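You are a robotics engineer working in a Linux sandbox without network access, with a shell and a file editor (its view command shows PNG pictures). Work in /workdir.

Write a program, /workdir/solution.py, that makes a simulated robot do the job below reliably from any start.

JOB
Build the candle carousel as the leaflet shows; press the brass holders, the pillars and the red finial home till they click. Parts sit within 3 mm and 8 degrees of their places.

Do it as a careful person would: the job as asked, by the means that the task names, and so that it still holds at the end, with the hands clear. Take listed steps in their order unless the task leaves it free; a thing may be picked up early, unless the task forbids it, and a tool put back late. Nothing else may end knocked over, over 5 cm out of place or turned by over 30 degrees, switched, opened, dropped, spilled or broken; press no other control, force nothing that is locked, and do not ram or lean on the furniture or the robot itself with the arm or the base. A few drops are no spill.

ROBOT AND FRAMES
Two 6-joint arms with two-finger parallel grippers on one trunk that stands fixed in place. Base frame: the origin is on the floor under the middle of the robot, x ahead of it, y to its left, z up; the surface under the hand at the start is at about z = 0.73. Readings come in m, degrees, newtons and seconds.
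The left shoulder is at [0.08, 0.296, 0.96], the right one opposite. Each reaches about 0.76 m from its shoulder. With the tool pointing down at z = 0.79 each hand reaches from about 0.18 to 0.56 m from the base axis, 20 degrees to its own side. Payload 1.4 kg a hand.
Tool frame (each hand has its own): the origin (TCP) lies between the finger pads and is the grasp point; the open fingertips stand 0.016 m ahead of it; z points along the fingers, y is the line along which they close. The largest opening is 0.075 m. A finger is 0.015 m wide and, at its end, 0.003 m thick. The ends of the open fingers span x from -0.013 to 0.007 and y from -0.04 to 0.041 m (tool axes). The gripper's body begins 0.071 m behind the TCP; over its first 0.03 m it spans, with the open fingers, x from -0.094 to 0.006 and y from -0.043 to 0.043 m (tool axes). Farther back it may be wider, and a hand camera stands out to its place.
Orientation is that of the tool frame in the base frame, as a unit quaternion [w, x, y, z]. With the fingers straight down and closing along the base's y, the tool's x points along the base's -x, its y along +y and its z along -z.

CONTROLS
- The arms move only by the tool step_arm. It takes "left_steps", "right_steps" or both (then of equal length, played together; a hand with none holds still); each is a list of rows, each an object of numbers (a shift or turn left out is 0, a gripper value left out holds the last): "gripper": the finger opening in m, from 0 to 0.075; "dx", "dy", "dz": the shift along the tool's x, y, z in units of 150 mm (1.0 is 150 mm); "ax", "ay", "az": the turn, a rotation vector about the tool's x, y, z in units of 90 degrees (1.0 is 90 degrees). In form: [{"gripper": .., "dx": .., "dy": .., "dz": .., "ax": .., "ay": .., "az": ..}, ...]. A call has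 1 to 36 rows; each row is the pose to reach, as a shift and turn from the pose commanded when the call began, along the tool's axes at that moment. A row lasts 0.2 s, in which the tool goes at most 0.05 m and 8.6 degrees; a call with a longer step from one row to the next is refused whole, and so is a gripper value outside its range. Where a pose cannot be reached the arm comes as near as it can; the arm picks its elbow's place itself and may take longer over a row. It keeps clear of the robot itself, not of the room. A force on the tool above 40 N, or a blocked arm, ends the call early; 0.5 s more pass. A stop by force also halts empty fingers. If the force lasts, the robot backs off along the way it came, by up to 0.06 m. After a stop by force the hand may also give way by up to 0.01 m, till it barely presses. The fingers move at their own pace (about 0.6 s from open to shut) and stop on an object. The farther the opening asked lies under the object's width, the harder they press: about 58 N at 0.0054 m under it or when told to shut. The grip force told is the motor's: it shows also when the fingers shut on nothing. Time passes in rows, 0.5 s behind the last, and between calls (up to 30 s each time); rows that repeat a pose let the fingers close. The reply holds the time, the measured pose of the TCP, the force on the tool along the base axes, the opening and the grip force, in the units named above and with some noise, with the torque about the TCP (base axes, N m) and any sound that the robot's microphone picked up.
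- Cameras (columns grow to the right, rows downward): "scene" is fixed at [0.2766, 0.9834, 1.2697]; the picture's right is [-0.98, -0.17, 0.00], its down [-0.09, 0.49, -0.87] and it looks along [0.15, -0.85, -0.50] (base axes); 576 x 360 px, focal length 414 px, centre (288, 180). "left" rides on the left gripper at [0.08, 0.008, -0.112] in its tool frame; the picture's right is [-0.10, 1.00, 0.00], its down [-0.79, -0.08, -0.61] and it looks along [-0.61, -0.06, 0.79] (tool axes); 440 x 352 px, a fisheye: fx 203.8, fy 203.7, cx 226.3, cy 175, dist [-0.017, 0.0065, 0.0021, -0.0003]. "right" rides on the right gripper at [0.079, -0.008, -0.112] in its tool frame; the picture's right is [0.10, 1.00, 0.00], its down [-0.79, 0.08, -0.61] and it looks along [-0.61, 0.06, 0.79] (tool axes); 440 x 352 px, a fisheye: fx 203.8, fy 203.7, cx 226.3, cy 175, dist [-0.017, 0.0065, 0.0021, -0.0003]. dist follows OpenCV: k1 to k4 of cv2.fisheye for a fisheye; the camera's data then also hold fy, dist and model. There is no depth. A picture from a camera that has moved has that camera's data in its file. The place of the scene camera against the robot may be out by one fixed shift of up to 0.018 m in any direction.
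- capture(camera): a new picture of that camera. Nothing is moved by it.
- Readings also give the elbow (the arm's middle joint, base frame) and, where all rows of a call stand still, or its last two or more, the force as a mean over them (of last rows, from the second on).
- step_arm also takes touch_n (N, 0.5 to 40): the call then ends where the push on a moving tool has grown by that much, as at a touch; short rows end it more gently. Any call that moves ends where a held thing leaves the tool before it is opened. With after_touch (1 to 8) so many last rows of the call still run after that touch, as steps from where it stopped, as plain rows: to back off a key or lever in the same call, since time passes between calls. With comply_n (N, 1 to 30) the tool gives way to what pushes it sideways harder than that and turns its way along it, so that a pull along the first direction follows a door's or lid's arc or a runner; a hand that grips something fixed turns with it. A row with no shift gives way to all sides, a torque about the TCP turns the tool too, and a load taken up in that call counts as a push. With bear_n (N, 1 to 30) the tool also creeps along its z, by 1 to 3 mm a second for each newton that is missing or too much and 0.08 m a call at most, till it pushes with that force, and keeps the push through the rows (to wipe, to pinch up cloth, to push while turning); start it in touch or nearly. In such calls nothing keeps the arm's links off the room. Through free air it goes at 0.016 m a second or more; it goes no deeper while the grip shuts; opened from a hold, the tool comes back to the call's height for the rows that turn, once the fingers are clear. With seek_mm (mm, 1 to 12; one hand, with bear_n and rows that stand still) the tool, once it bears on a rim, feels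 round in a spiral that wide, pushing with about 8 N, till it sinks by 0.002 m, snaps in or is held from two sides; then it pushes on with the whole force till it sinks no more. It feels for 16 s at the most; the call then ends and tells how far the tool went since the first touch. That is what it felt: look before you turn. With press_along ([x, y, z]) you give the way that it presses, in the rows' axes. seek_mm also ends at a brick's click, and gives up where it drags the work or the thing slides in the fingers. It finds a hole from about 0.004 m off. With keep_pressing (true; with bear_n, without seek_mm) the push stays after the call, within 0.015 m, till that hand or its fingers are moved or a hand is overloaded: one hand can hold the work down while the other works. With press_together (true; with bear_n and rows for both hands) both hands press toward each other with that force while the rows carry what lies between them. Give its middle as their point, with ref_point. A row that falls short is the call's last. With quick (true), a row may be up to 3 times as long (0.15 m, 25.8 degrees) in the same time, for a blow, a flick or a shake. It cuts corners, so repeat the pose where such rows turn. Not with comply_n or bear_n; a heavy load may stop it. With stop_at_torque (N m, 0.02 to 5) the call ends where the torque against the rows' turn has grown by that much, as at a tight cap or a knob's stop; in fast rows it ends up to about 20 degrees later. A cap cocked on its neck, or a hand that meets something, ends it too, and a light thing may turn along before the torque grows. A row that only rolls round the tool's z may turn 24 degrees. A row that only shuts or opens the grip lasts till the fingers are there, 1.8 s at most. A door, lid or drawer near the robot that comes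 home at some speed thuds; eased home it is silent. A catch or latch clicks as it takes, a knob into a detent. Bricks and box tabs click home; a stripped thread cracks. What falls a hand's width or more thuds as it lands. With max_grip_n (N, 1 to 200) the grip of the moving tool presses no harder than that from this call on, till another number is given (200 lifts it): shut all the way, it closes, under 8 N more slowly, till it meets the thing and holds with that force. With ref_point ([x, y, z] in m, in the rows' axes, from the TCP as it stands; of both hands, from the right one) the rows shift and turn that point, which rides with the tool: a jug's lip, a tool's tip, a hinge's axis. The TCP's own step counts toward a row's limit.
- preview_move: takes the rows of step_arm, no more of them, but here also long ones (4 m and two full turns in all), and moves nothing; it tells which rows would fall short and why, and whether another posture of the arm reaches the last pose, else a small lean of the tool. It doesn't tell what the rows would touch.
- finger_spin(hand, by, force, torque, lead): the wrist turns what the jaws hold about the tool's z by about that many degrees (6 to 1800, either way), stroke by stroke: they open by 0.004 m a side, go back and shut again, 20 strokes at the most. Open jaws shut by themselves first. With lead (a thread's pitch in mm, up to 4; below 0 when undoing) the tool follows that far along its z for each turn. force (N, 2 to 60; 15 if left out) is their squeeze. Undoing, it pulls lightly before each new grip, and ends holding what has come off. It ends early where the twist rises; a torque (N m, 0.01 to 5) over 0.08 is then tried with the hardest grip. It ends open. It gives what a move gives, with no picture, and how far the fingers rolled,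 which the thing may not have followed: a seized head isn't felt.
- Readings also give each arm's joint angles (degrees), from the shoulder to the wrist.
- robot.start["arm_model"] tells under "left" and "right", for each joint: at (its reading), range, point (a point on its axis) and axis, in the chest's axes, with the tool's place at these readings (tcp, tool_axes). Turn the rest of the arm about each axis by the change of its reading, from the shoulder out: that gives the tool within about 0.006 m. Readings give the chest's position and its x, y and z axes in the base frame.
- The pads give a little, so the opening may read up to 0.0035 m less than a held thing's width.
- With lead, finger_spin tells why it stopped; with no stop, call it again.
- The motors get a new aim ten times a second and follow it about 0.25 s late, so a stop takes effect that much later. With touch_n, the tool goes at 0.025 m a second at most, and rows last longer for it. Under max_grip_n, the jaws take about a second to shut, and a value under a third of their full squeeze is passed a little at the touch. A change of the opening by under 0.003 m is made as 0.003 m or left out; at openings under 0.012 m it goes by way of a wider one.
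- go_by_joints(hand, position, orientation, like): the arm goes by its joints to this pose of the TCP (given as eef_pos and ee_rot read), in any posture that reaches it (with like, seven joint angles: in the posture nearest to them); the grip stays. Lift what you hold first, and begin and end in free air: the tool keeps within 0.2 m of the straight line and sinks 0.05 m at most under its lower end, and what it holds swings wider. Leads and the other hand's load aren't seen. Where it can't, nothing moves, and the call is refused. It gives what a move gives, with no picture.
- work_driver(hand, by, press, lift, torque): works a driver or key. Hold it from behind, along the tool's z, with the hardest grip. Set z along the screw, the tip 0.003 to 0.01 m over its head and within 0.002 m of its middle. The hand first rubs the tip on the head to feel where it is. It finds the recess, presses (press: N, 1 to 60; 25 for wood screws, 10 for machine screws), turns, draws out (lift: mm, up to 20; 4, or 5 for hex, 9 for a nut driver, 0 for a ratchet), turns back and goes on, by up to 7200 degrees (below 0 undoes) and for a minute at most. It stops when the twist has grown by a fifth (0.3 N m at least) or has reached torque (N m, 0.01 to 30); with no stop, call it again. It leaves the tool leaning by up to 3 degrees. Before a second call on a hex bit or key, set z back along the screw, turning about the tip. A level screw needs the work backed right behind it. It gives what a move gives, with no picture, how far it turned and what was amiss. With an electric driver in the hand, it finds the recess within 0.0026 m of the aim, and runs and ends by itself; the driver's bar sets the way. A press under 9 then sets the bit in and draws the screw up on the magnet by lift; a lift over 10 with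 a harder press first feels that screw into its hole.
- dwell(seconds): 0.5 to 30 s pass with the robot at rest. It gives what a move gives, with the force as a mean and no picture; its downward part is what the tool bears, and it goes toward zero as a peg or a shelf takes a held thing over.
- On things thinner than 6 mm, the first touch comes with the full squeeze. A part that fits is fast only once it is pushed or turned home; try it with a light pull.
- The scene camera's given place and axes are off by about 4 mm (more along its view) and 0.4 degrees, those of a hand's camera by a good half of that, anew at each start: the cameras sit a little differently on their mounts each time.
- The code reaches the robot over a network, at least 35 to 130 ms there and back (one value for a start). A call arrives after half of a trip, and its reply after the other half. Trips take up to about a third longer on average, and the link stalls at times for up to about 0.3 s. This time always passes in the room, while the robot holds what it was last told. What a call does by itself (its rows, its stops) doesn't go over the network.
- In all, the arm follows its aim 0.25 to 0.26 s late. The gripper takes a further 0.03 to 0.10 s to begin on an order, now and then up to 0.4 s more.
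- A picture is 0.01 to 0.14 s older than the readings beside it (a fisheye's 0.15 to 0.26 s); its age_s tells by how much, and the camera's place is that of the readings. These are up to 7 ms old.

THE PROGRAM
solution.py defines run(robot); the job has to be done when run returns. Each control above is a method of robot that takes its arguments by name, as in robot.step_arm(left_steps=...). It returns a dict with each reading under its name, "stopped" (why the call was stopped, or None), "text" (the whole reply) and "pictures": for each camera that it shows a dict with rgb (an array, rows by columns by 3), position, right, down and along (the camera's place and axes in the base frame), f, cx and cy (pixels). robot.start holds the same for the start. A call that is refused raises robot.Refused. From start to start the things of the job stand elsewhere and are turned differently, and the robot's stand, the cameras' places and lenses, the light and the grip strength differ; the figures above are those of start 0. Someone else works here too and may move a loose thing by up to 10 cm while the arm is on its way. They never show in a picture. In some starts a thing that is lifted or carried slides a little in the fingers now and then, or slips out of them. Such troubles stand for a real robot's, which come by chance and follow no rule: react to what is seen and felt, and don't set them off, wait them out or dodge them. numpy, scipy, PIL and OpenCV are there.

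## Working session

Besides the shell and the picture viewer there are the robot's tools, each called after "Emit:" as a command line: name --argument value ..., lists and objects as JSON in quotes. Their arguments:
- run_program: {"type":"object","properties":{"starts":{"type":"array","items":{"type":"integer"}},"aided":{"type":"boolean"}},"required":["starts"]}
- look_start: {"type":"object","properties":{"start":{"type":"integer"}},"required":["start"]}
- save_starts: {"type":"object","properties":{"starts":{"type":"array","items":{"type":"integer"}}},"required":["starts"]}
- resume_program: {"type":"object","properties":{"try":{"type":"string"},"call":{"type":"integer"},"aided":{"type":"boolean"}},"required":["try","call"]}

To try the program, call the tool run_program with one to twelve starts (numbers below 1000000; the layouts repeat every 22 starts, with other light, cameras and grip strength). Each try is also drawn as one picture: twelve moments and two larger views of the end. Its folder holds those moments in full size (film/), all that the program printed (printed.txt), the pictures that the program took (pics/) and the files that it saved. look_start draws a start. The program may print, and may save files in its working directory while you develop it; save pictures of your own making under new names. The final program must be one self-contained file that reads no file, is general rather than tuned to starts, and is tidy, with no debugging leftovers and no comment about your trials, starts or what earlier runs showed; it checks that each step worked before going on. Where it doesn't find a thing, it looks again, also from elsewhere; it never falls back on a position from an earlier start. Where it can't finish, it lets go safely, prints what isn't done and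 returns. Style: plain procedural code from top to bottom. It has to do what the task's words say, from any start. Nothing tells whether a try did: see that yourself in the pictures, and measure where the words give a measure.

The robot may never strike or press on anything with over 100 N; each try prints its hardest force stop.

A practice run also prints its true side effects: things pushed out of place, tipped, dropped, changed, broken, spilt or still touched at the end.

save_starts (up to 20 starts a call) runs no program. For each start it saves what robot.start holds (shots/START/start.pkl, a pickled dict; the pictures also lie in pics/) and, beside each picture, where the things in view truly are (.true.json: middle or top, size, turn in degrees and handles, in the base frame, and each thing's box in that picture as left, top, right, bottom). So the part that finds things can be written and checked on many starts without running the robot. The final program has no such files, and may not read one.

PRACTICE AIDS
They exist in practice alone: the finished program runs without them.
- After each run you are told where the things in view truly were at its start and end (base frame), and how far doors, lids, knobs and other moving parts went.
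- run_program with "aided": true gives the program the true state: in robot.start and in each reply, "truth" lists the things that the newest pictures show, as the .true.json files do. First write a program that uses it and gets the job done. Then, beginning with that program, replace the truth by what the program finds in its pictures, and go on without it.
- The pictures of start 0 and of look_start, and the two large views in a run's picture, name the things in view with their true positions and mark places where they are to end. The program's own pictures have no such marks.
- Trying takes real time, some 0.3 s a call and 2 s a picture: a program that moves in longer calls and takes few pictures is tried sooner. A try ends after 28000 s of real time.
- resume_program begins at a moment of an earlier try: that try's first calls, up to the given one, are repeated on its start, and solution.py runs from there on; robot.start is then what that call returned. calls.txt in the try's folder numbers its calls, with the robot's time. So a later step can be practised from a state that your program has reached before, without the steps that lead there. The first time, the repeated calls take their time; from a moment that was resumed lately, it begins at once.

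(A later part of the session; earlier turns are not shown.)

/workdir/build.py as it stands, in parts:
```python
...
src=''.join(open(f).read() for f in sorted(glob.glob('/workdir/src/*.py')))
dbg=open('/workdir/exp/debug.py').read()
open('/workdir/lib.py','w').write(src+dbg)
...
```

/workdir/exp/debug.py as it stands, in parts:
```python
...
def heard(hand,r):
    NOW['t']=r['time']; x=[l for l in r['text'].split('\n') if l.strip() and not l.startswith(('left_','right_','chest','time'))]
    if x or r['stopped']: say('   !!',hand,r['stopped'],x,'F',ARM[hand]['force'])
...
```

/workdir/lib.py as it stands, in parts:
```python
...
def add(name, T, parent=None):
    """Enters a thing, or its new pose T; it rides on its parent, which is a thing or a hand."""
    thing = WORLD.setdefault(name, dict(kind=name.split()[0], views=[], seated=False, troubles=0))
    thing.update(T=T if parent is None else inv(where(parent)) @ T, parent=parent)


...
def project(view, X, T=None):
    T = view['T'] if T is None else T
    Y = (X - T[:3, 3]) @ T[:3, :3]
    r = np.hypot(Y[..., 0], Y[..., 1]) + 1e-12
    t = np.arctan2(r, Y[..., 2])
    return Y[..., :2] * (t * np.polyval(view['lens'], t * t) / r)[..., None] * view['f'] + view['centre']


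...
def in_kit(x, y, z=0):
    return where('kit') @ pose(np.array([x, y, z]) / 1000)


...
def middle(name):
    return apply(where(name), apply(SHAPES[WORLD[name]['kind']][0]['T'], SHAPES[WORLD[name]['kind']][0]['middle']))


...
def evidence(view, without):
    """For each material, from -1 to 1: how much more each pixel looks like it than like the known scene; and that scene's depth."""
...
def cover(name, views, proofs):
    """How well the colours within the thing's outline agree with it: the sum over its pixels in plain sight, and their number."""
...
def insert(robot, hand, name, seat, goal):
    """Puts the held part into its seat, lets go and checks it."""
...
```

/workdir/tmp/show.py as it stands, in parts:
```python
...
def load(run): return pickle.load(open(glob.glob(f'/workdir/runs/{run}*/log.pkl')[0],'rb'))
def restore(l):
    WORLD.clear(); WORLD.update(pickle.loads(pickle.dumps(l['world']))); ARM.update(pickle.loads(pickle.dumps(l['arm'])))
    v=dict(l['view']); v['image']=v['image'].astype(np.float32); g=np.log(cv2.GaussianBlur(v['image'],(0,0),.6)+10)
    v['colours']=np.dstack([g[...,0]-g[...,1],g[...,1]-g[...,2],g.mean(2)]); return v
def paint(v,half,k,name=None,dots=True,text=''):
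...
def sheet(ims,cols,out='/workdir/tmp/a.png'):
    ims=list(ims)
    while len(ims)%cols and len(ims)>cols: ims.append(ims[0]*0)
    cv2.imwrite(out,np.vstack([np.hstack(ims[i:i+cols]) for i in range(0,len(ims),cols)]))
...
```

```bash
cd /workdir && wc runs/022_start6/trace.txt && cut -c1-190 runs/022_start6/trace.txt | head -250
```

```text
  519  9840 53548 runs/022_start6/trace.txt
   2/0    !! left None ["left joints allow a turn about the tool's z of: [140.0, -100.0]"] F [ 0.6 -1.6  0.4]
   6/0    !! right None ["right joints allow a turn about the tool's z of: [100.0, -140.0]"] F [ 1.7 -0.6 -1. ]
  12/0    !! right None ["right joints allow a turn about the tool's z of: [120.0, -130.0]"] F [ 2.  -0.4  1.1]
  15/0    !! left None ["left joints allow a turn about the tool's z of: [130.0, -120.0]"] F [ 1.9 -0.8  1.4]
  20/1    !! left None ["left joints allow a turn about the tool's z of: [110.0, -140.0]"] F [-1.8 -2.2 -1.1]
  23/2    !! left None ["left joints allow a turn about the tool's z of: [120.0, -130.0]"] F [3.  1.2 0.7]
  28/2    !! right None ["right joints allow a turn about the tool's z of: [100.0, -140.0]"] F [-2.7 -2.2 -1.5]
  34/3    !! right None ["right joints allow a turn about the tool's z of: [120.0, -120.0]"] F [3.5 1.  1.3]
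  34/4    examine fan t0:0.45+0.59
  34/4    examine fir 0 t0:0.75+0.71
  34/4    examine fir 1 t0:0.75+0.64
  34/4    examine fir 2 t89:0.18+-0.99 t1:0.75+-0.09 t102:0.27+-0.72
  34/4    examine fir 2 t1:0.64+0.47
  34/4    examine holder 0 t0:0.53+0.68 t42:0.52+0.67 t180:0.42+0.67
  34/4    examine holder 1 t0:0.59+0.69 t41:0.58+0.65 t180:0.47+0.63
  34/4    examine holder 2 t0:0.52+0.57 t43:0.47+0.54 t42:0.43+0.54
  34/4    examine holder 3 t41:0.44+0.53 t0:0.43+0.53 t106:0.42+0.49
  34/4    examine finial t113:0.52+0.83 t115:0.26+0.56 t89:0.75+0.79
  45/4    !! right None ["right joints allow a turn about the tool's z of: [120.0, -130.0]"] F [1.  0.1 1. ]
  48/4    !! left None ["left joints allow a turn about the tool's z of: [150.0, -90.0]"] F [-2.5  0.8 -1.1]
  53/5    !! left None ["left joints allow a turn about the tool's z of: [130.0, -110.0]"] F [-2.6 -1.2 -2. ]
  57/6    !! left None ["left joints allow a turn about the tool's z of: [120.0, -130.0]"] F [3.  0.2 0.9]
  63/6    !! right None ["right joints allow a turn about the tool's z of: [70.0, -170.0]"] F [-1.6 -2.4 -2. ]
  68/7    !! right None ["right joints allow a turn about the tool's z of: [90.0, -150.0]"] F [3.8 0.4 0.6]
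  75/8    !! right None ["right joints allow a turn about the tool's z of: [120.0, -130.0]"] F [3.  0.  0.9]
  79/8    !! left None ["left joints allow a turn about the tool's z of: [100.0, -140.0]"] F [-3.5  2.3 -1.4]
  84/9    !! left None ["left joints allow a turn about the tool's z of: [80.0, -160.0]"] F [ 1.  -0.3 -0.1]
  88/10    !! left None ["left joints allow a turn about the tool's z of: [120.0, -130.0]"] F [2.2 0.7 1.3]
  93/10    !! right None ["right joints allow a turn about the tool's z of: [130.0, -110.0]"] F [-2.8 -0.7 -1.8]
  98/11    !! right None ["right joints allow a turn about the tool's z of: [150.0, -90.0]"] F [-1.5 -0.2 -1.4]
  98/12 HOLDER holder 1 ('base', (61, 61, 11)) cost 0.3
  98/12   plan holder 1 [-175.  398.   -0.] t0 h-111 cost 0.3 left lean 0/-0 at [ 0.  0. 27.]
 107/12    !! right None ["right joints allow a turn about the tool's z of: [120.0, -130.0]"] F [ 3.2 -0.6  1.4]
 112/12    !! left None ["left joints allow a turn about the tool's z of: [170.0, -70.0]"] F [ 1.1 -0.2  2.1]
 112/13    examine holder 1 t1:0.66+0.89 t0:0.51+0.72 t42:0.53+0.63 t40:0.49+0.68 t105:0.44+0.61
 112/13   plan holder 1 [-175.  398.    0.] t1 h-131 cost 0.3 left lean 0/-0 at [-0.  0. 27.]
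 118/13    !! left None ["left joints allow a turn about the tool's z of: [170.0, -70.0]"] F [-0.7 -0.9  0.2]
 118/14   at holder 1 share 0.73 cover 0.66 [ 0.1 -0.1  0.4  0.9 -0.8  0. ] miss [ 0.12 -1.13 -0.38]
 120/14    !! left None ["left joints allow a turn about the tool's z of: [170.0, -70.0]"] F [-0.6  0.  -0.5]
 124/14    !! left None ["left joints allow a turn about the tool's z of: [170.0, -70.0]"] F [ 0.9  0.2 -2.4]
 124/15   held holder 1 opening 20.2 share 0.78 moved [-1.3 -0.1  1.2  0.7 -1.9  0.2] lean -3/1 at [ 0. -0. 29.]
 124/15   carry holder 1 cost 0.2 to seat
 124/15 no way for left [0.53 0.12 0.81] leeway 19 gaps [34.35  7.9 ]
 124/15   carry holder 1 cost 0.2 to seat
 124/15 no way for left [0.53 0.12 0.81] leeway 19 gaps [34.35  7.9 ]
 124/15   carry holder 1 cost 0.2 to seat
 124/15 no way for left [0.53 0.12 0.81] leeway 19 gaps [34.35  7.9 ]
 136/15    !! left None ["left joints allow a turn about the tool's z of: [150.0, -90.0]"] F [0.  0.3 0.7]
 137/15    !! left None ["left joints allow a turn about the tool's z of: [150.0, -90.0]"] F [0.1 0.4 1.9]
 142/16    !! left None ["left joints allow a turn about the tool's z of: [150.0, -90.0]"] F [-1.8  0.7  0.7]
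 143/16    !! left None ["left joints allow a turn about the tool's z of: [150.0, -90.0]"] F [-0.9  0.1  0.5]
 144/16    !! left None ["left joints allow a turn about the tool's z of: [150.0, -90.0]"] F [-0.3 -0.1 -0.3]
 148/16    !! left None ["left joints allow a turn about the tool's z of: [150.0, -80.0]"] F [ 3.4 -1.4 -1.1]
 148/16   laid holder 1 [ 47. 157.   4.] t41 h-158
 148/17    examine holder 1 t107:0.56+0.70 t42:0.72+0.70 t105:0.54+0.68 t42:0.47+0.64
 148/17 HOLDER holder 2 ('base', (61, 61, 11)) cost 0.3
 148/17   plan holder 2 [-183.  103.   -0.] t0 h-179 cost 0.3 left lean 0/-0 at [-0. -0. 27.]
 156/17    !! left None ["left joints allow a turn about the tool's z of: [120.0, -130.0]"] F [-0.2 -0.7  1.2]
 156/18    examine holder 2 t1:0.50+0.48 t1:0.50+0.48 t42:0.42+0.46 t180:0.34+0.47 t106:0.38+0.43
 156/18   plan holder 2 [-181.  102.    0.] t1 h146 cost 0.3 left lean 0/-0 at [ 0.  0. 27.]
 162/18    !! left None ["left joints allow a turn about the tool's z of: [120.0, -130.0]"] F [-0.3 -0.2  1.8]
 162/19   at holder 2 share 0.73 cover 0.16 [ 0.4 -0.3  0.  -1.1 -1.8  0. ] miss [ 0.22  1.1  -2.69]
 164/19    !! left None ["left joints allow a turn about the tool's z of: [120.0, -130.0]"] F [-1.6  0.6  0.4]
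 166/19    !! left None ["left joints allow a turn about the tool's z of: [120.0, -130.0]"] F [-0.4 -0.3 -2.5]
 167/19    !! left None ["left joints allow a turn about the tool's z of: [120.0, -130.0]"] F [-0.7 -0.5 -1. ]
 169/19    !! left None ["left joints allow a turn about the tool's z of: [120.0, -130.0]"] F [-0.1 -0.3  0.3]
 172/19    !! left None ["left joints allow a turn about the tool's z of: [120.0, -130.0]"] F [ 0.6  0.1 -2.3]
 172/20   held holder 2 opening 20.2 share 0.82 moved [-2.3 -0.2  0.3  0.5 -4.2  0.1] lean -7/1 at [-2.  1. 25.]
 172/20   carry holder 2 cost 0.5 to seat
 180/20    !! left None ["left joints allow a turn about the tool's z of: [20.0, -40.0]"] F [-4.6  1.9  0.1]
 189/20    !! right None ["right joints allow a turn about the tool's z of: [120.0, -120.0]"] F [-0.6 -2.   1. ]
 192/20    !! right None ["right joints allow a turn about the tool's z of: [100.0, -130.0]"] F [-1.2 -2.4  0.7]
 192/21    look left fit 0.75 innov [ 1.2 -1.5 -0.9 -0.1  0.5  0. ] base [ 1.3 -0.1  0.2]
 192/22    look right fit 0.54 innov [-1.8 -3.4 -1.6 -0.5 -0.2  0.5] base [-0.9 -0.3 -0. ]
 192/22    measure 0.66 off [ 1.1 -0.7 20.7] tilt [ 0.5 -0.5] F [-4.  1. -0.] TT 
 196/22    !! left None ["left joints allow a turn about the tool's z of: [20.0, -60.0]"] F [ 1.7 -1.5  0.3]
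 196/24    measure 0.64 off [-2.   0.9  9.4] tilt [-0.1 -1.4] F [ 2. -1. -0.] TT 
 199/24    !! left None ["left joints allow a turn about the tool's z of: [20.0, -50.0]"] F [ 0.7 -0.7 -0.9]
 199/24    aimed [ 0.3 -0.2] from 0.2
 204/24    !! left None ["left joints allow a turn about the tool's z of: [20.0, -50.0]"] F [-2.5  0.7  6.8]
 204/24    pushed 4 N reads [-1.8 -0.6  5. ] F [-2.  1.  7.]
 205/24    !! left None ["left joints allow a turn about the tool's z of: [20.0, -50.0]"] F [-1.  -0.9  0.5]
 205/25    look left fit 0.74 innov [ 0.8 -0.2 -0.8  0.2  0.3  0. ] base [1.  0.3 0.2]
 205/26    measure 0.50 off [-0.3 -1.5  6.3] tilt [ 0.6 -0.4] F [-0.  0. -1.] TT 
 209/26    !! left None ["left joints allow a turn about the tool's z of: [20.0, -50.0]"] F [-0.1 -0.2 10.6]
 209/26    pushed 9 N reads [-1.8 -1.6  1.8] F [-0. -0. 11.]
 211/26    !! left None ["left joints allow a turn about the tool's z of: [20.0, -50.0]"] F [-2.6  0.7  0. ]
 213/26    !! left None ["left joints allow a turn about the tool's z of: [20.0, -30.0]", 'heard: snap'] F [ 0.2  0.5 17.4]
 213/26    pushed 15 N reads [-2.4 -0.7 -3.7] F [ 0.  0. 17.]
 214/26    !! left None ["left joints allow a turn about the tool's z of: [20.0, -60.0]"] F [ 3.4 -2.5  1.1]
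 216/26    !! left None ["left joints allow a turn about the tool's z of: [20.0, -60.0]"] F [ 3.1 -2.5  0.8]
 218/26    !! left None ["left joints allow a turn about the tool's z of: [20.0, -40.0]"] F [-0.2  1.  -1.3]
 218/28   SEATED? holder 2 click True share 0.67 off [ 0.5 -0.8  0.5] tilt [ 0.2 -0.1]
 218/28 HOLDER holder 0 ('base', (61, -61, 11)) cost 0.5
 218/28   plan holder 0 [-183.  -16.    0.] t0 h-44 cost 0.5 left lean 21/0 at [ 0.  1. 27.]
 230/28    !! right None ["right joints allow a turn about the tool's z of: [120.0, -130.0]"] F [-0.7  0.5 -1. ]
 231/28    !! right None ["right joints allow a turn about the tool's z of: [120.0, -130.0]"] F [ 0.4  1.3 -2.2]
 239/28    !! left None ["left joints allow a turn about the tool's z of: [40.0, -200.0]"] F [ 0.4 -0.1  1.5]
 240/28    !! left None ["left joints allow a turn about the tool's z of: [40.0, -200.0]"] F [-0.7  0.7  1.4]
 240/29    examine holder 0 t1:0.58+0.65 t1:0.59+0.64 t104:0.29+0.17 t41:0.33+0.12 t105:0.43+0.52
 240/29   plan holder 0 [-183.  -17.    1.] t1 h-18 cost 0.5 left lean 21/0 at [ 0.  1. 27.]
 245/29    !! left None ["left joints allow a turn about the tool's z of: [40.0, -200.0]"] F [-1.4  2.3  0. ]
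 248/29    !! left None ["left joints allow a turn about the tool's z of: [40.0, -200.0]"] F [-1.2  0.9  0.6]
 248/30   at holder 0 share 0.70 cover 0.27 [-0.4 -0.5 -0.  -0.7 -0.3  0. ] miss [ 1.02 -2.29 -1.63]
 251/30    !! left None ["left joints allow a turn about the tool's z of: [40.0, -200.0]"] F [ 1.1  0.  -0.4]
 252/30    !! left None ["left joints allow a turn about the tool's z of: [40.0, -200.0]"] F [ 0.3 -0.1 -1.5]
 254/30    !! left None ["left joints allow a turn about the tool's z of: [40.0, -200.0]"] F [0.1 0.2 0.4]
 257/30    !! left None ["left joints allow a turn about the tool's z of: [40.0, -200.0]"] F [ 0.3 -0.3 -0.7]
 257/31   held holder 0 opening 20.5 share 0.68 moved [-2.4 -0.3  0.5 -0.  -2.4  0.2] lean 19/-1 at [ 1.  1. 27.]
 257/31   carry holder 0 cost 0.8 to seat
 266/31    !! left None ["left joints allow a turn about the tool's z of: [120.0, -120.0]"] F [-5.2  3.4 -0.3]
 274/31    !! right None ["right joints allow a turn about the tool's z of: [190.0, -40.0]"] F [-3.8  0.2 -0.6]
 276/31    !! right None ["right joints allow a turn about the tool's z of: [200.0, -40.0]"] F [-1.9  0.4  1.2]
 276/32    look left fit 0.68 innov [ 1.2 -0.   1.  -0.3 -0.4 -0.3] base [ 0.6  0.9 -0.2]
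 276/33    measure 0.54 off [ 1.5  0.4 23.8] tilt [0.7 0.5] F [-4.  2. -0.] TT 
 280/33    !! left None ["left joints allow a turn about the tool's z of: [120.0, -120.0]"] F [ 4.7 -1.1  2.5]
 280/35    measure 0.59 off [-2.6  1.1  9.3] tilt [0.8 0. ] F [ 4. -2.  1.] TT 
 283/35    !! left None ["left joints allow a turn about the tool's z of: [120.0, -120.0]"] F [ 1.4  0.2 -0.7]
 283/35    aimed [ 0.2 -0. ] from 0.6
 288/35    !! left None ["left joints allow a turn about the tool's z of: [120.0, -120.0]"] F [ 0.7 -0.8  9.1]
 288/35    pushed 4 N reads [-1.9  1.   7. ] F [ 1. -1.  9.]
 289/35    !! left None ["left joints allow a turn about the tool's z of: [120.0, -120.0]"] F [ 3.6 -1.8  1.8]
 289/37    measure 0.51 off [-0.4  0.4  9.5] tilt [0.8 0.5] F [ 4. -2.  1.] TT 
 292/37    !! left None ["left joints allow a turn about the tool's z of: [120.0, -120.0]"] F [ 4.1 -4.5  0.7]
 292/39    measure 0.57 off [-1.4  0.4  9.7] tilt [0.3 0.3] F [ 6. -3.  0.] TT 
 295/39    !! left None ["left joints allow a turn about the tool's z of: [120.0, -120.0]"] F [ 1.6  0.  -0.4]
 296/39    !! left None ["left joints allow a turn about the tool's z of: [120.0, -120.0]"] F [ 3.6 -2.1 -0.2]
 298/39    !! left None ["left joints allow a turn about the tool's z of: [120.0, -120.0]"] F [-1.6  1.2 -0.1]
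 299/39    !! left None ["left joints allow a turn about the tool's z of: [120.0, -120.0]"] F [ 1.1 -1.3 -0.2]
 300/39    !! left None ["left joints allow a turn about the tool's z of: [120.0, -120.0]"] F [-2.2  2.   0.4]
 302/39    !! left None ["left joints allow a turn about the tool's z of: [120.0, -120.0]"] F [-0.8 -0.1 -0.3]
 302/39    aimed [ 0.7 -0.6] from 3.6
 306/39    !! left None ["left joints allow a turn about the tool's z of: [120.0, -120.0]"] F [-0.4  1.5  4.6]
 306/39    pushed 4 N reads [-1.6  0.2  4.9] F [-0.  2.  5.]
 308/39    !! left None ["left joints allow a turn about the tool's z of: [120.0, -120.0]"] F [-0.1 -0.6 -0.6]
 308/41    measure 0.58 off [ 0.5 -0.3  7.2] tilt [-2.1  0.5] F [ 0.  0. -2.] TT 
 314/41    !! left None ["left joints allow a turn about the tool's z of: [120.0, -120.0]"] F [-0.5 -0.8  0.4]
 314/43    measure 0.58 off [-2.1  0.9 14.5] tilt [-1.  -0.7] F [ 1. -1.  1.] TT 
 317/43    !! left None ["left joints allow a turn about the tool's z of: [120.0, -120.0]"] F [ 1.4 -1.6  0.5]
 318/43    !! left None ["left joints allow a turn about the tool's z of: [120.0, -120.0]"] F [ 4.1 -1.9  0.1]
 319/43    !! left None ["left joints allow a turn about the tool's z of: [120.0, -120.0]"] F [ 4.6 -2.7 -0.3]
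 320/43    !! left None ["left joints allow a turn about the tool's z of: [120.0, -120.0]"] F [ 2.1 -0.7  0.6]
 322/43    !! left None ["left joints allow a turn about the tool's z of: [120.0, -120.0]"] F [ 1.3 -0.7  0.8]
 323/43    !! left None ["left joints allow a turn about the tool's z of: [120.0, -120.0]"] F [-5.5  4.4 -1.2]
 323/43    aimed [-0.4  0.5] from -0.2
 327/43    !! left None ["left joints allow a turn about the tool's z of: [120.0, -120.0]"] F [-2.3  0.9  5.2]
 327/43    pushed 4 N reads [-1.3  0.7  5.6] F [-2.  1.  5.]
 328/43    !! left None ["left joints allow a turn about the tool's z of: [120.0, -120.0]"] F [ 0.3 -0.4 -0.6]
 328/45    measure 0.60 off [ 0.7 -0.6  7.2] tilt [-4.3  1.6] F [ 0. -0. -1.] TT 
 333/45    !! left None ["left joints allow a turn about the tool's z of: [120.0, -120.0]"] F [ 0.7 -0.6 11.7]
 333/45    pushed 8 N reads [-0.6  0.2  2.4] F [ 1. -1. 12.]
 334/45    !! left None ["left joints allow a turn about the tool's z of: [120.0, -120.0]"] F [ 0.8 -0.2 -0.7]
 334/47    measure 0.62 off [ 1.5 -1.3  4.6] tilt [-4.5  1.7] F [ 0. -1. -2.] TT 
 338/47    !! left None ["left joints allow a turn about the tool's z of: [120.0, -120.0]"] F [ 1.9 -0.4 13.3]
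 338/47    pushed 9 N reads [ 0.1 -0.4  1.2] F [ 2. -0. 13.]
 340/47    !! left None ["left joints allow a turn about the tool's z of: [120.0, -120.0]"] F [-2.3  0.9 -1.9]
 342/47    !! left None ["left joints allow a turn about the tool's z of: [120.0, -120.0]", 'heard: snap'] F [ 1.2 -1.2 18.6]
 342/47    pushed 15 N reads [-0.9  0.1 -4.8] F [ 1. -1. 19.]
 343/47    !! left None ["left joints allow a turn about the tool's z of: [120.0, -120.0]"] F [-0.5 -1.   0.4]
 345/47    !! left None ["left joints allow a turn about the tool's z of: [120.0, -120.0]"] F [ 3.7 -1.5 -0.4]
 348/47    !! left None ["left joints allow a turn about the tool's z of: [120.0, -120.0]"] F [ 4.2 -2.4 -0.6]
 348/49   SEATED? holder 0 click True share 0.69 off [ 0.3 -0.   0.4] tilt [0.2 0.8]
 348/49 HOLDER holder 1 ('base', (-61, 61, 11)) cost 0.2
 348/49   plan holder 1 [ 42. 154.   3.] t42 h-129 cost 0.2 left lean 0/-0 at [-0.  0. 27.]
 357/49    !! right None ["right joints allow a turn about the tool's z of: [120.0, -130.0]"] F [1.9 0.1 1.3]
 366/49    !! left None ["left joints allow a turn about the tool's z of: [190.0, -50.0]"] F [0.  0.  0.8]
 367/49    !! left None ["left joints allow a turn about the tool's z of: [190.0, -50.0]"] F [ 0.4 -0.4  1.6]
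 367/50    examine holder 1 t42:0.74+0.73 t42:0.74+0.73 t106:0.59+0.70 t107:0.54+0.69 t105:0.40+0.62
 367/50   plan holder 1 [ 42. 154.   3.] t42 h-131 cost 0.2 left lean 0/0 at [-0.  0. 27.]
 371/50    !! left None ["left joints allow a turn about the tool's z of: [180.0, -60.0]"] F [ 1.7 -1.  -0.8]
 374/50    !! left None ["left joints allow a turn about the tool's z of: [170.0, -60.0]"] F [-1.8  0.1  1. ]
 374/51   at holder 1 share 0.78 cover 0.47 [ 0.4  0.4  0.1  0.6 -0.4  0.1] miss [-3.2  -1.94 -3.06]
 377/51    !! left None ["left joints allow a turn about the tool's z of: [180.0, -60.0]"] F [-1.6  1.5  1.4]
 378/51    !! left None ["left joints allow a turn about the tool's z of: [170.0, -60.0]"] F [-2.1  0.6 -1.1]
 379/51    !! left None ["left joints allow a turn about the tool's z of: [180.0, -60.0]"] F [-1.2  0.1 -0.8]
 381/51    !! left None ["left joints allow a turn about the tool's z of: [180.0, -60.0]"] F [-0.2 -0.1 -0.7]
 384/51    !! left None ["left joints allow a turn about the tool's z of: [180.0, -60.0]"] F [ 0.   0.3 -2.4]
 384/52   held holder 1 opening 20.2 share 0.68 moved [-1.9  0.7 -0.1 -1.  -2.1 -0.1] lean -3/-1 at [ 2. -0. 26.]
 384/52   carry holder 1 cost 0.3 to seat
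 390/52    !! left None ["left joints allow a turn about the tool's z of: [200.0, -40.0]"] F [-0.8  0.5  0.7]
 396/52    !! right None ["right joints allow a turn about the tool's z of: [160.0, -70.0]"] F [ 1.4 -1.1  1.3]
 396/54    look right fit 0.65 innov [ 1.1 -1.7 -1.3  0.1 -0.2 -0.1] base [-1.   0.1  0.1]
 396/54    measure 0.67 off [ 2.2  1.2 21.5] tilt [ 1.  -0.4] F [0. 0. 1.] TT 
 399/54    !! left None ["left joints allow a turn about the tool's z of: [200.0, -40.0]"] F [0.4 0.2 1.2]
 399/56    measure 0.67 off [-3.7  3.9  9.2] tilt [ 0.1 -1.1] F [ 2. -0.  1.] TT 
 402/56    !! left None ["left joints allow a turn about the tool's z of: [200.0, -40.0]"] F [-0.5  1.1 -0.9]
 403/56    !! left None ["left joints allow a turn about the tool's z of: [200.0, -40.0]"] F [ 0.1  0.9 -0.4]
 404/56    !! left None ["left joints allow a turn about the tool's z of: [200.0, -40.0]"] F [-1.   0.2 -0.2]
 404/56    aimed [-0.1 -0. ] from 0.9
 409/56    !! left None ["left joints allow a turn about the tool's z of: [200.0, -40.0]"] F [-0.9  0.8  5.1]
 409/56    pushed 4 N reads [-0.6  0.9  5.9] F [-1.  1.  5.]
 411/56    !! left None ["left joints allow a turn about the tool's z of: [200.0, -40.0]"] F [-0.3 -1.5 -1. ]
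 411/58    measure 0.64 off [0.9 0.8 7.3] tilt [-1.4 -2.4] F [ 2.  0. -2.] TT 
 415/58    !! left None ["left joints allow a turn about the tool's z of: [200.0, -40.0]"] F [ 0.3  1.1 11.8]
 415/58    pushed 8 N reads [0.3 2.  4. ] F [ 0.  1. 12.]
 417/58    !! left None ["left joints allow a turn about the tool's z of: [200.0, -40.0]"] F [ 0.2 -0.4  0. ]
 417/60    measure 0.69 off [1.2 0.9 5.9] tilt [-2.2 -3.2] F [ 1.  1. -1.] TT 
 421/60    !! left None ["left joints allow a turn about the tool's z of: [200.0, -40.0]"] F [-2.2  1.9 11.5]
 421/60    pushed 9 N reads [0.6 2.  3.7] F [-2.  2. 12.]
 422/60    !! left None ["left joints allow a turn about the tool's z of: [200.0, -40.0]"] F [-0.2  0.3 -0.3]
 424/60    !! left None ["left joints allow a turn about the tool's z of: [200.0, -40.0]"] F [-0.4  1.4 19.9]
 424/60    pushed 15 N reads [-0.1  2.1  1.3] F [-0.  1. 20.]
 426/60    !! left None ["left joints allow a turn about the tool's z of: [200.0, -40.0]"] F [-0.4 -1.1  0.6]
 428/60    !! left None ["left joints allow a turn about the tool's z of: [200.0, -40.0]", 'heard: snap'] F [-1.7  0.1 26.1]
 428/60    pushed 21 N reads [-1.5  0.8 -3.6] F [-2.  0. 26.]
 429/60    !! left None ["left joints allow a turn about the tool's z of: [200.0, -40.0]"] F [-1.7 -0.6 -0.2]
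 431/60    !! left None ["left joints allow a turn about the tool's z of: [200.0, -40.0]"] F [-0.4 -0.6 -0.2]
 433/60    !! left None ["left joints allow a turn about the tool's z of: [200.0, -40.0]"] F [ 0.2 -0.2 -1.6]
 433/62    look right fit 0.65 innov [-0.1  0.1 -0.1  0.  -0.1  0.1] base [-1.  -0.3  0.2]
 433/62   SEATED? holder 1 click True share 0.67 off [ 0.8 -0.1  0.5] tilt [0.4 0.3]
 433/62 HOLDER holder 3 ('base', (-61, -61, 11)) cost 0.4
 433/62   plan holder 3 [-87. 271.   3.] t41 h-167 cost 0.4 left lean -7/0 at [-0.  0. 27.]
 441/62    !! right None ["right joints allow a turn about the tool's z of: [120.0, -130.0]"] F [ 0.   0.7 -1.9]
 448/62    !! left None ["left joints allow a turn about the tool's z of: [120.0, -130.0]"] F [ 1.5  0.  -0.8]
 448/63    examine holder 3 t40:0.47+0.46 t1:0.54+0.57 t42:0.50+0.45 t104:0.48+0.45 t107:0.34+0.48
 448/63   plan holder 3 [-95. 268.   0.] t1 h7 cost 0.2 left lean 0/-0 at [-0. -0. 27.]
 457/63    !! left None ["left joints allow a turn about the tool's z of: [120.0, -120.0]"] F [-2.8 -1.   0.8]
 457/64    examine holder 3 t0:0.63+0.55 t0:0.62+0.55 t180:0.33+0.46 t39:0.38+0.46 t106:0.37+0.43
 457/64   plan holder 3 [-96. 268.   1.] t0 h-33 cost 0.2 left lean 0/0 at [ 0. -0. 27.]
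 462/64    !! left None ["left joints allow a turn about the tool's z of: [120.0, -120.0]"] F [0.2 0.3 0.5]
 462/65   at holder 3 share 0.73 cover 0.28 [ 0.4  0.  -0.2  0.8 -0.9 -0. ] miss [-0.03  0.2  -1.04]
 465/65    !! left None ["left joints allow a turn about the tool's z of: [120.0, -120.0]"] F [-0.1 -0.3  0.5]
 468/65    !! left None ["left joints allow a turn about the tool's z of: [120.0, -120.0]"] F [ 0.6  0.5 -1.1]
 468/66   held holder 3 opening 20.9 share 0.74 moved [-0.9 -0.8 -0.3  2.  -3.7  0.6] lean -12/1 at [ 1.  0. 29.]
 468/66   carry holder 3 cost 0.4 to seat
 476/66    !! left None ["left joints allow a turn about the tool's z of: [20.0, -220.0]"] F [-2.1  2.8  0.1]
 483/66    !! right None ["right joints allow a turn about the tool's z of: [200.0, -30.0]"] F [0.5 0.1 2.1]
 483/68    measure 0.72 off [-1.4 -1.3 19.8] tilt [1.  0.2] F [-2.  4.  0.] TT 
 487/68    !! left None ["left joints allow a turn about the tool's z of: [20.0, -220.0]", 'the right wrist leant on something, up to 6 N'] F [-0.4 -0.5  1.1]
 487/70    measure 0.74 off [ 1.2 -0.5 13.8] tilt [0.6 0.4] F [0. 0. 0.] TT 
 490/70    !! left None ["left joints allow a turn about the tool's z of: [20.0, -220.0]", 'the right wrist leant on something, up to 7 N'] F [ 0.7 -0.4  0. ]
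 490/70    aimed [ 0.2 -0. ] from 5.0
 495/70    !! left None ["left joints allow a turn about the tool's z of: [20.0, -220.0]", 'the right wrist leant on something, up to 8 N'] F [-2.3  1.1  7.7]
 495/70    pushed 4 N reads [-0.3 -0.2  8.4] F [-2.  1.  8.]
 496/70    !! left None ["left joints allow a turn about the tool's z of: [20.0, -220.0]", 'the right wrist leant on something, up to 8 N'] F [ 0.2 -0.5 -0.2]
 496/72    measure 0.68 off [-0.3  0.3 10. ] tilt [1.6 0.4] F [ 0. -1. -0.] TT 
 499/72    !! left None ["left joints allow a turn about the tool's z of: [20.0, -220.0]", 'the right wrist leant on something, up to 8 N'] F [ 1.1 -1.9  1.8]
 499/74    measure 0.69 off [0.2 0.3 9.9] tilt [-0.3 -1.1] F [ 3. -4.  0.] TT 
 502/74    !! left None ["left joints allow a turn about the tool's z of: [20.0, -220.0]", 'the right wrist leant on something, up to 8 N'] F [ 1.2  0.7 -0.2]
 503/74    !! left None ["left joints allow a turn about the tool's z of: [20.0, -220.0]", 'the right wrist leant on something, up to 8 N'] F [ 0.2 -1.4 -0.2]
 503/74    aimed [-0.   0.1] from 0.5
 508/74    !! left None ["left joints allow a turn about the tool's z of: [20.0, -220.0]", 'the right wrist leant on something, up to 9 N'] F [-1.8  1.2  8.2]
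 508/74    pushed 4 N reads [-0.8  0.2  7.5] F [-2.  1.  8.]
 509/74    !! left None ["left joints allow a turn about the tool's z of: [20.0, -220.0]", 'the right wrist leant on something, up to 9 N'] F [-0.3 -1.2  0.8]
 509/76    look right fit 0.61 innov [ 0.1 -0.3 -0.1 -0.   0.1 -0.1] base [ 0.9 -0.5 -0.2]
 509/76    measure 0.67 off [-0.   0.4 10.1] tilt [-0.1 -1.1] F [ 0. -1. -1.] TT 
 513/76    !! left None ["left joints allow a turn about the tool's z of: [20.0, -220.0]", 'the right wrist leant on something, up to 8 N'] F [ 2.  -3.2 -1.4]
 513/78    measure 0.75 off [-1.3 -0.1  8.7] tilt [0.8 1.5] F [ 1. -4. -1.] TT 
 515/78    !! left None ["left joints allow a turn about the tool's z of: [20.0, -220.0]", 'the right wrist leant on something, up to 8 N'] F [-0.8  0.3 -0.4]
 517/78    !! left None ["left joints allow a turn about the tool's z of: [20.0, -220.0]", 'the right wrist leant on something, up to 8 N'] F [-0.3 -0.1 -0.6]
```

View /workdir/runs/022_start6/film.png

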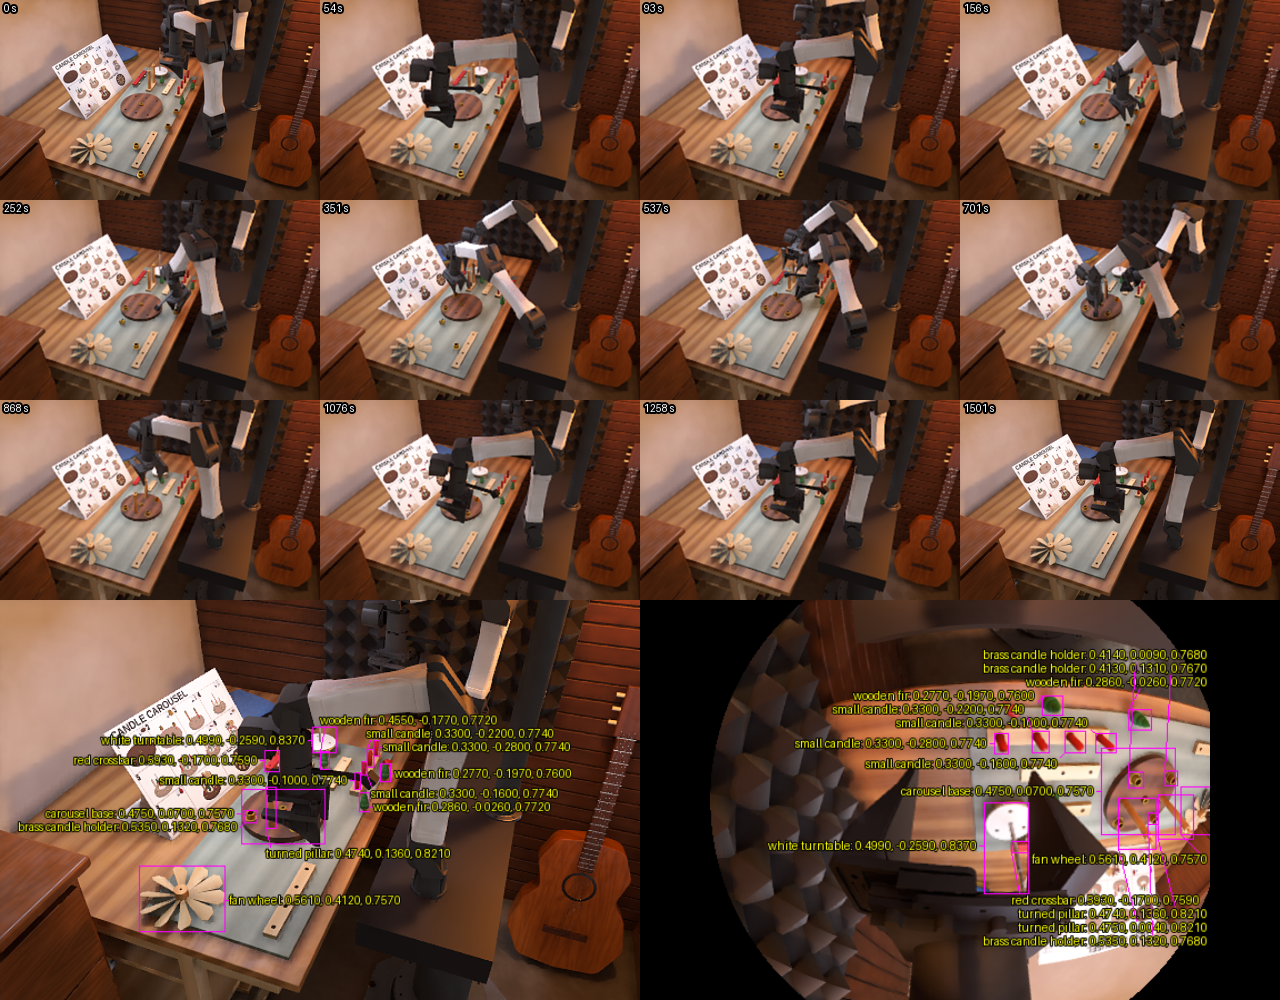

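```bash
cd /workdir && python - <<'E'
import re
s=open('exp/debug.py').read()
s=s.replace("not l.startswith(('left_','right_','chest','time'))]","not l.startswith(('left_','right_','chest','time')) and 'joints allow' not in l]")
open('exp/debug.py','w').write(s)
E
cat > tmp/tr.sh <<'E'
#!/bin/bash
# tr.sh RUN from to
f=$(ls -d /workdir/runs/$1* | head -1)/trace.txt
sed -E "s/\"(left|right) joints allow[^\"]*\",? ?//" $f | grep -v 'None \[\] F' | sed -n "${2:-1},${3:-100000}p" | tr -s ' ' | cut -c1-${4:-150}
E
chmod +x tmp/tr.sh; tmp/tr.sh 022 | awk -F/ '$1>515' | head -150
```

```text
 517/78 !! left None ['the right wrist leant on something, up to 8 N'] F [-0.3 -0.1 -0.6]
 518/78 !! left None ['the right wrist leant on something, up to 8 N'] F [-0.9 -0.3 -0.5]
 519/78 !! left None ['the right wrist leant on something, up to 9 N'] F [ 0.4 -1.2 -0.1]
 520/78 !! left None ['the right wrist leant on something, up to 8 N'] F [-0.2 0.1 0.9]
 522/78 !! left None ['the right wrist leant on something, up to 8 N'] F [-0.8 -0.8 0. ]
 522/78 aimed [-0.5 -0.1] from -0.8
 525/78 !! left None ['the right wrist leant on something, up to 8 N'] F [ 0.2 -1.7 6.1]
 525/78 pushed 4 N reads [-1.9 0.2 5.8] F [ 0. -2. 6.]
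 527/78 !! left None ['the right wrist leant on something, up to 9 N'] F [-0.1 0.4 -0.8]
 527/80 measure 0.71 off [-1.6 -0.1 7.6] tilt [0.4 2.2] F [-0. -0. -3.] TT 
 531/80 !! left None ['the right wrist leant on something, up to 9 N'] F [-1.4 1.2 11.6]
 531/80 pushed 8 N reads [-3.5 0.1 3.7] F [-1. 1. 12.]
 533/80 !! left None ['the right wrist leant on something, up to 9 N'] F [-1. 0.5 0.4]
 533/82 measure 0.70 off [-1.9 -0.1 6.7] tilt [0.1 2.5] F [-0. 0. -1.] TT 
 537/82 !! left None ['the right wrist leant on something, up to 8 N'] F [-0.3 0.2 12. ]
 537/82 pushed 9 N reads [-3.7 0.1 3.2] F [-0. 0. 12.]
 538/82 !! left None ['the right wrist leant on something, up to 9 N'] F [ 0.4 -1. 1.5]
 540/82 !! left None ['the right wrist leant on something, up to 9 N'] F [-0.6 0.9 18.9]
 540/82 pushed 15 N reads [-3.1 1.6 1. ] F [-1. 1. 19.]
 542/82 !! left None ['the right wrist leant on something, up to 10 N'] F [-0.2 -1.3 0.7]
 544/82 !! left None ['the right wrist leant on something, up to 10 N', 'heard: snap'] F [-1.7 0. 24.8]
 544/82 pushed 21 N reads [-3.8 2.1 -3.6] F [-2. 0. 25.]
 545/82 !! left None ['the right wrist leant on something, up to 10 N'] F [-0.3 -2.9 2. ]
 547/82 !! left None ['the right wrist leant on something, up to 10 N'] F [ 0.1 -1.1 -0.6]
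 549/82 !! left None ['the right wrist leant on something, up to 8 N'] F [ 0. -0.3 -1.9]
 549/84 SEATED? holder 3 click True share 0.75 off [-0.5 0.7 0.4] tilt [-1.2 0.3]
 549/84 PILLAR pillar 1 ('base', (0, -66, 9)) cost 0.4
 549/84 plan pillar 1 [ 25. -230. 3.] t0 h0 cost 0.4 right lean 14/0 at [-0. 0. 62.]
 560/84 !! left None ['the right wrist leant on something, up to 8 N'] F [2.8 0.8 1.4]
 568/84 !! right None ['the right wrist leant on something, up to 8 N'] F [-4.1 -1.5 -0.3]
 569/85 examine pillar 1 t0:0.80+0.43
 569/85 plan pillar 1 [ 26. -230. 3.] t0 h141 cost 0.4 right lean 14/0 at [-0. 0. 62.]
 576/86 at pillar 1 share 0.76 cover 0.42 [ 0.5 -0. -0.5 -0.1 0.1 -0. ] miss [-5.59 2.94 -4.7 ]
 585/87 held pillar 1 opening 16.6 share 0.79 moved [-0.9 -0.2 1.1 -0. 0.1 -0.2] lean 15/0 at [ 3. 0. 70.]
 585/87 carry pillar 1 cost 0.7 to seat
 597/89 measure 0.74 off [-6.3 -3.1 18.6] tilt [2.1 1.1] F [-0. -0. 0.] TT 
 602/91 measure 0.79 off [-9.3 -5.3 11.2] tilt [1. 0.6] F [1. 1. 1.] TT 
 610/91 aimed [-0.1 -0.3] from 1.1
 614/91 pushed 4 N reads [-0.9 -0.9 0.4] F [-0. -0. 4.]
 616/93 measure 0.69 off [0.8 0.4 3.5] tilt [-0.6 -0.4] F [-3. -2. -2.] TT 
 620/93 pushed 9 N reads [-1.4 -0.7 -1.7] F [ 1. 1. 10.]
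 624/93 !! right None ['heard: snap'] F [-7.4 -4.8 18.5]
 624/93 pushed 15 N reads [-1.9 -1.1 -4. ] F [-7. -5. 18.]
 629/95 SEATED? pillar 1 click True share 0.70 off [ 0.1 -0.3 -0.4] tilt [-0. 0.2]
 629/95 PILLAR pillar 0 ('base', (0, 66, 9)) cost 0.8
 629/95 plan pillar 0 [ 25. -165. 3.] t0 h0 cost 0.8 left lean 35/0 at [-0. -0. 62.]
 648/96 examine pillar 0 t1:0.75+0.32
 648/96 plan pillar 0 [ 25. -165. 3.] t1 h-38 cost 0.8 left lean 35/0 at [ 0. -0. 62.]
 656/97 at pillar 0 share 0.80 cover 0.32 [-0.1 0. -0.1 0.2 0.3 0. ] miss [-5.93 -2.7 -3.09]
 665/98 held pillar 0 opening 16.9 share 0.79 moved [-2.7 1.4 2. -1.1 -2.1 0.6] lean 32/-0 at [-4. 2. 62.]
 665/98 carry pillar 0 cost 1.0 to seat
 682/100 measure 0.69 off [ 0.7 5.3 26.8] tilt [ 0.3 -0.6] F [-1. -1. -0.] TT 
 685/102 measure 0.72 off [ 0.7 1.7 13.7] tilt [-0.3 -0.1] F [-1. -0. 1.] TT 
 694/102 aimed [0.3 0.6] from 4.1
 699/102 pushed 4 N reads [-0.8 1. 0.7] F [-1. -1. 5.]
 700/104 measure 0.70 off [0.6 0.4 1.2] tilt [0.4 0.1] F [-0. -0. -1.] TT 
 704/104 !! left None ['heard: snap'] F [-3.6 -0.7 12.9]
 704/104 pushed 9 N reads [-1. 1.7 -3.1] F [-4. -1. 13.]
 710/106 SEATED? pillar 0 click True share 0.66 off [ 0.9 0. -1.1] tilt [0.2 0.1]
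 828/122 examine turntable t0:0.53+0.18 t35:0.16+0.01 t100:0.11+-0.13
1002/146 examine turntable t0:0.52+0.18 t35:0.15+0.03 t41:0.17+-0.05
1089/158 examine turntable t0:0.52+0.12 t36:0.18+-0.01 t99:0.12+-0.14
1176/170 examine turntable t0:0.52+0.15 t43:0.17+-0.01 t102:0.12+-0.16
```

```bash
cd /workdir && head -5 runs/022_start6/calls.txt | cut -c1-200 && awk '{print $2}' runs/022_start6/calls.txt | sort | uniq -c | sort -rn | head; grep -n -m12 -E ' (12[3-9]|13[0-6])\.[0-9]+ s' runs/022_start6/calls.txt | cut -c1-140; cat tmp/show.py; ls runs/022_start6/pics | wc -l; du -sh runs/022_start6; df -h /workdir | tail -1
```

```text
1 0.1 s preview_move
2 2.5 s step_arm
3 3.7 s dwell
4 3.8 s capture
5 4.1 s preview_move
      2 950.5
      2 1424.5
      1 998.6
      1 998.4
      1 998.3
      1 997.1
      1 992.5
      1 992.4
      1 990.6
      1 990.4
79:79 123.9 s step_arm
80:80 125.0 s dwell
81:81 125.1 s capture
82:82 125.3 s preview_move
83:83 126.0 s preview_move
84:84 126.2 s preview_move
85:85 126.9 s preview_move
86:86 127.0 s preview_move
87:87 127.8 s preview_move
88:88 128.0 s preview_move
89:89 135.8 s step_arm
"""show.py run out half zoom idx[:name] ...   crops of logged views with the model's edges; half=0 -> whole picture"""
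import sys,pickle,glob; sys.path.insert(0,'/workdir')
from lib import *
def load(run): return pickle.load(open(glob.glob(f'/workdir/runs/{run}*/log.pkl')[0],'rb'))
def restore(l):
    WORLD.clear(); WORLD.update(pickle.loads(pickle.dumps(l['world']))); ARM.update(pickle.loads(pickle.dumps(l['arm'])))
    v=dict(l['view']); v['image']=v['image'].astype(np.float32); g=np.log(cv2.GaussianBlur(v['image'],(0,0),.6)+10)
    v['colours']=np.dstack([g[...,0]-g[...,1],g[...,1]-g[...,2],g.mean(2)]); return v
def paint(v,half,k,name=None,dots=True,text=''):
    im=cv2.resize(v['image'].astype(np.uint8)[...,::-1],None,fx=k,fy=k,interpolation=cv2.INTER_CUBIC)
    if dots:
        scene=bodies(VISIBLE); e=edges(v,scene,[i for i,b in enumerate(scene) if b['role']!='backdrop'],2)
        for p in project(v,e['X']): cv2.circle(im,tuple(np.round((p+.5)*k-.5).astype(int)),int(k>3),(255,255,0),-1)
    if half:
        u=project(v,apply(where(name),SHAPES[WORLD[name]['kind']][0]['middle'])) if isinstance(name,str) else project(v,np.array(name)) if name is not None else np.array([226,150])
        im=cv2.getRectSubPix(im,(int(2*half*k),)*2,tuple((u+.5)*k))
    else: im=im[:int(235*k)]
    im=im[::-1,::-1].copy(); cv2.putText(im,text,(3,12),0,.45,(0,255,255),1); return im
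def sheet(ims,cols,out='/workdir/tmp/a.png'):
    ims=list(ims)
    while len(ims)%cols and len(ims)>cols: ims.append(ims[0]*0)
    cv2.imwrite(out,np.vstack([np.hstack(ims[i:i+cols]) for i in range(0,len(ims),cols)]))
if __name__=='__main__':
    L=load(sys.argv[1])
    if len(sys.argv)==2: print([(i,l['tag']) for i,l in enumerate(L)]); sys.exit()
    cols,half,k=int(sys.argv[2]),float(sys.argv[3]),float(sys.argv[4]); ims=[]
    for a in sys.argv[5:]:
        i,_,name=a.partition(':'); dots=not i.endswith('n'); i=int(i.rstrip('n')); v=restore(L[i])
        ims.append(paint(v,half,k,name.replace('_',' ') or None,dots,f"{i} {L[i]['tag']}"))
    sheet(ims,cols)
438
188M	runs/022_start6
/dev/vda        252G  2.2G   79G   3% /
```

```bash
cd /workdir && cat > tmp/q1.py <<'E'
import sys; sys.path.insert(0,'/workdir/tmp')
from show import *
L=load('022'); ims=[]
for i in (2,3,7,11):
    v=restore(L[i]); add('turntable',in_kit(25,-330,2))
    pr=evidence(v,('turntable',))
    print(i,cover('turntable',[v],[pr]))
    u=project(v,middle('turntable')).astype(int); print(u, v['image'][u[1]-3:u[1]+4:3,u[0]-12,:].tolist(), v['colours'][u[1],u[0]-12], np.median(v['colours'][:224].reshape(-1,3),0))
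    ims.append(paint(v,50,3,'turntable',False))
    w=dict(v,image=np.pad(np.dstack([pr[0]['white'],pr[0]['steel'],pr[0]['rack']])*127+128,((0,128),(0,0),(0,0))))
    ims.append(paint(w,50,3,'turntable',False))
sheet(ims,4)
E
python tmp/q1.py
```

```text
2 (np.float32(105.76408), np.int64(1350))
[117 122] [[255.0, 255.0, 255.0], [253.0, 253.0, 254.0], [202.0, 189.0, 191.0]] [ 0.   -0.    5.58] [0.3  0.14 4.82]
3 (np.float32(116.08124), np.int64(1521))
[245 141] [[255.0, 255.0, 255.0], [255.0, 255.0, 255.0], [255.0, 255.0, 255.0]] [0.   0.   5.58] [0.34 0.16 4.79]
7 (np.float32(337.2292), np.int64(1809))
[247 123] [[255.0, 240.0, 236.0], [255.0, 240.0, 235.0], [254.0, 240.0, 238.0]] [0.06 0.02 5.53] [0.31 0.12 4.77]
11 (np.float32(216.87064), np.int64(1899))
[245 116] [[252.0, 254.0, 253.0], [253.0, 253.0, 253.0], [255.0, 255.0, 254.0]] [0.   0.   5.58] [0.35 0.16 4.84]
```

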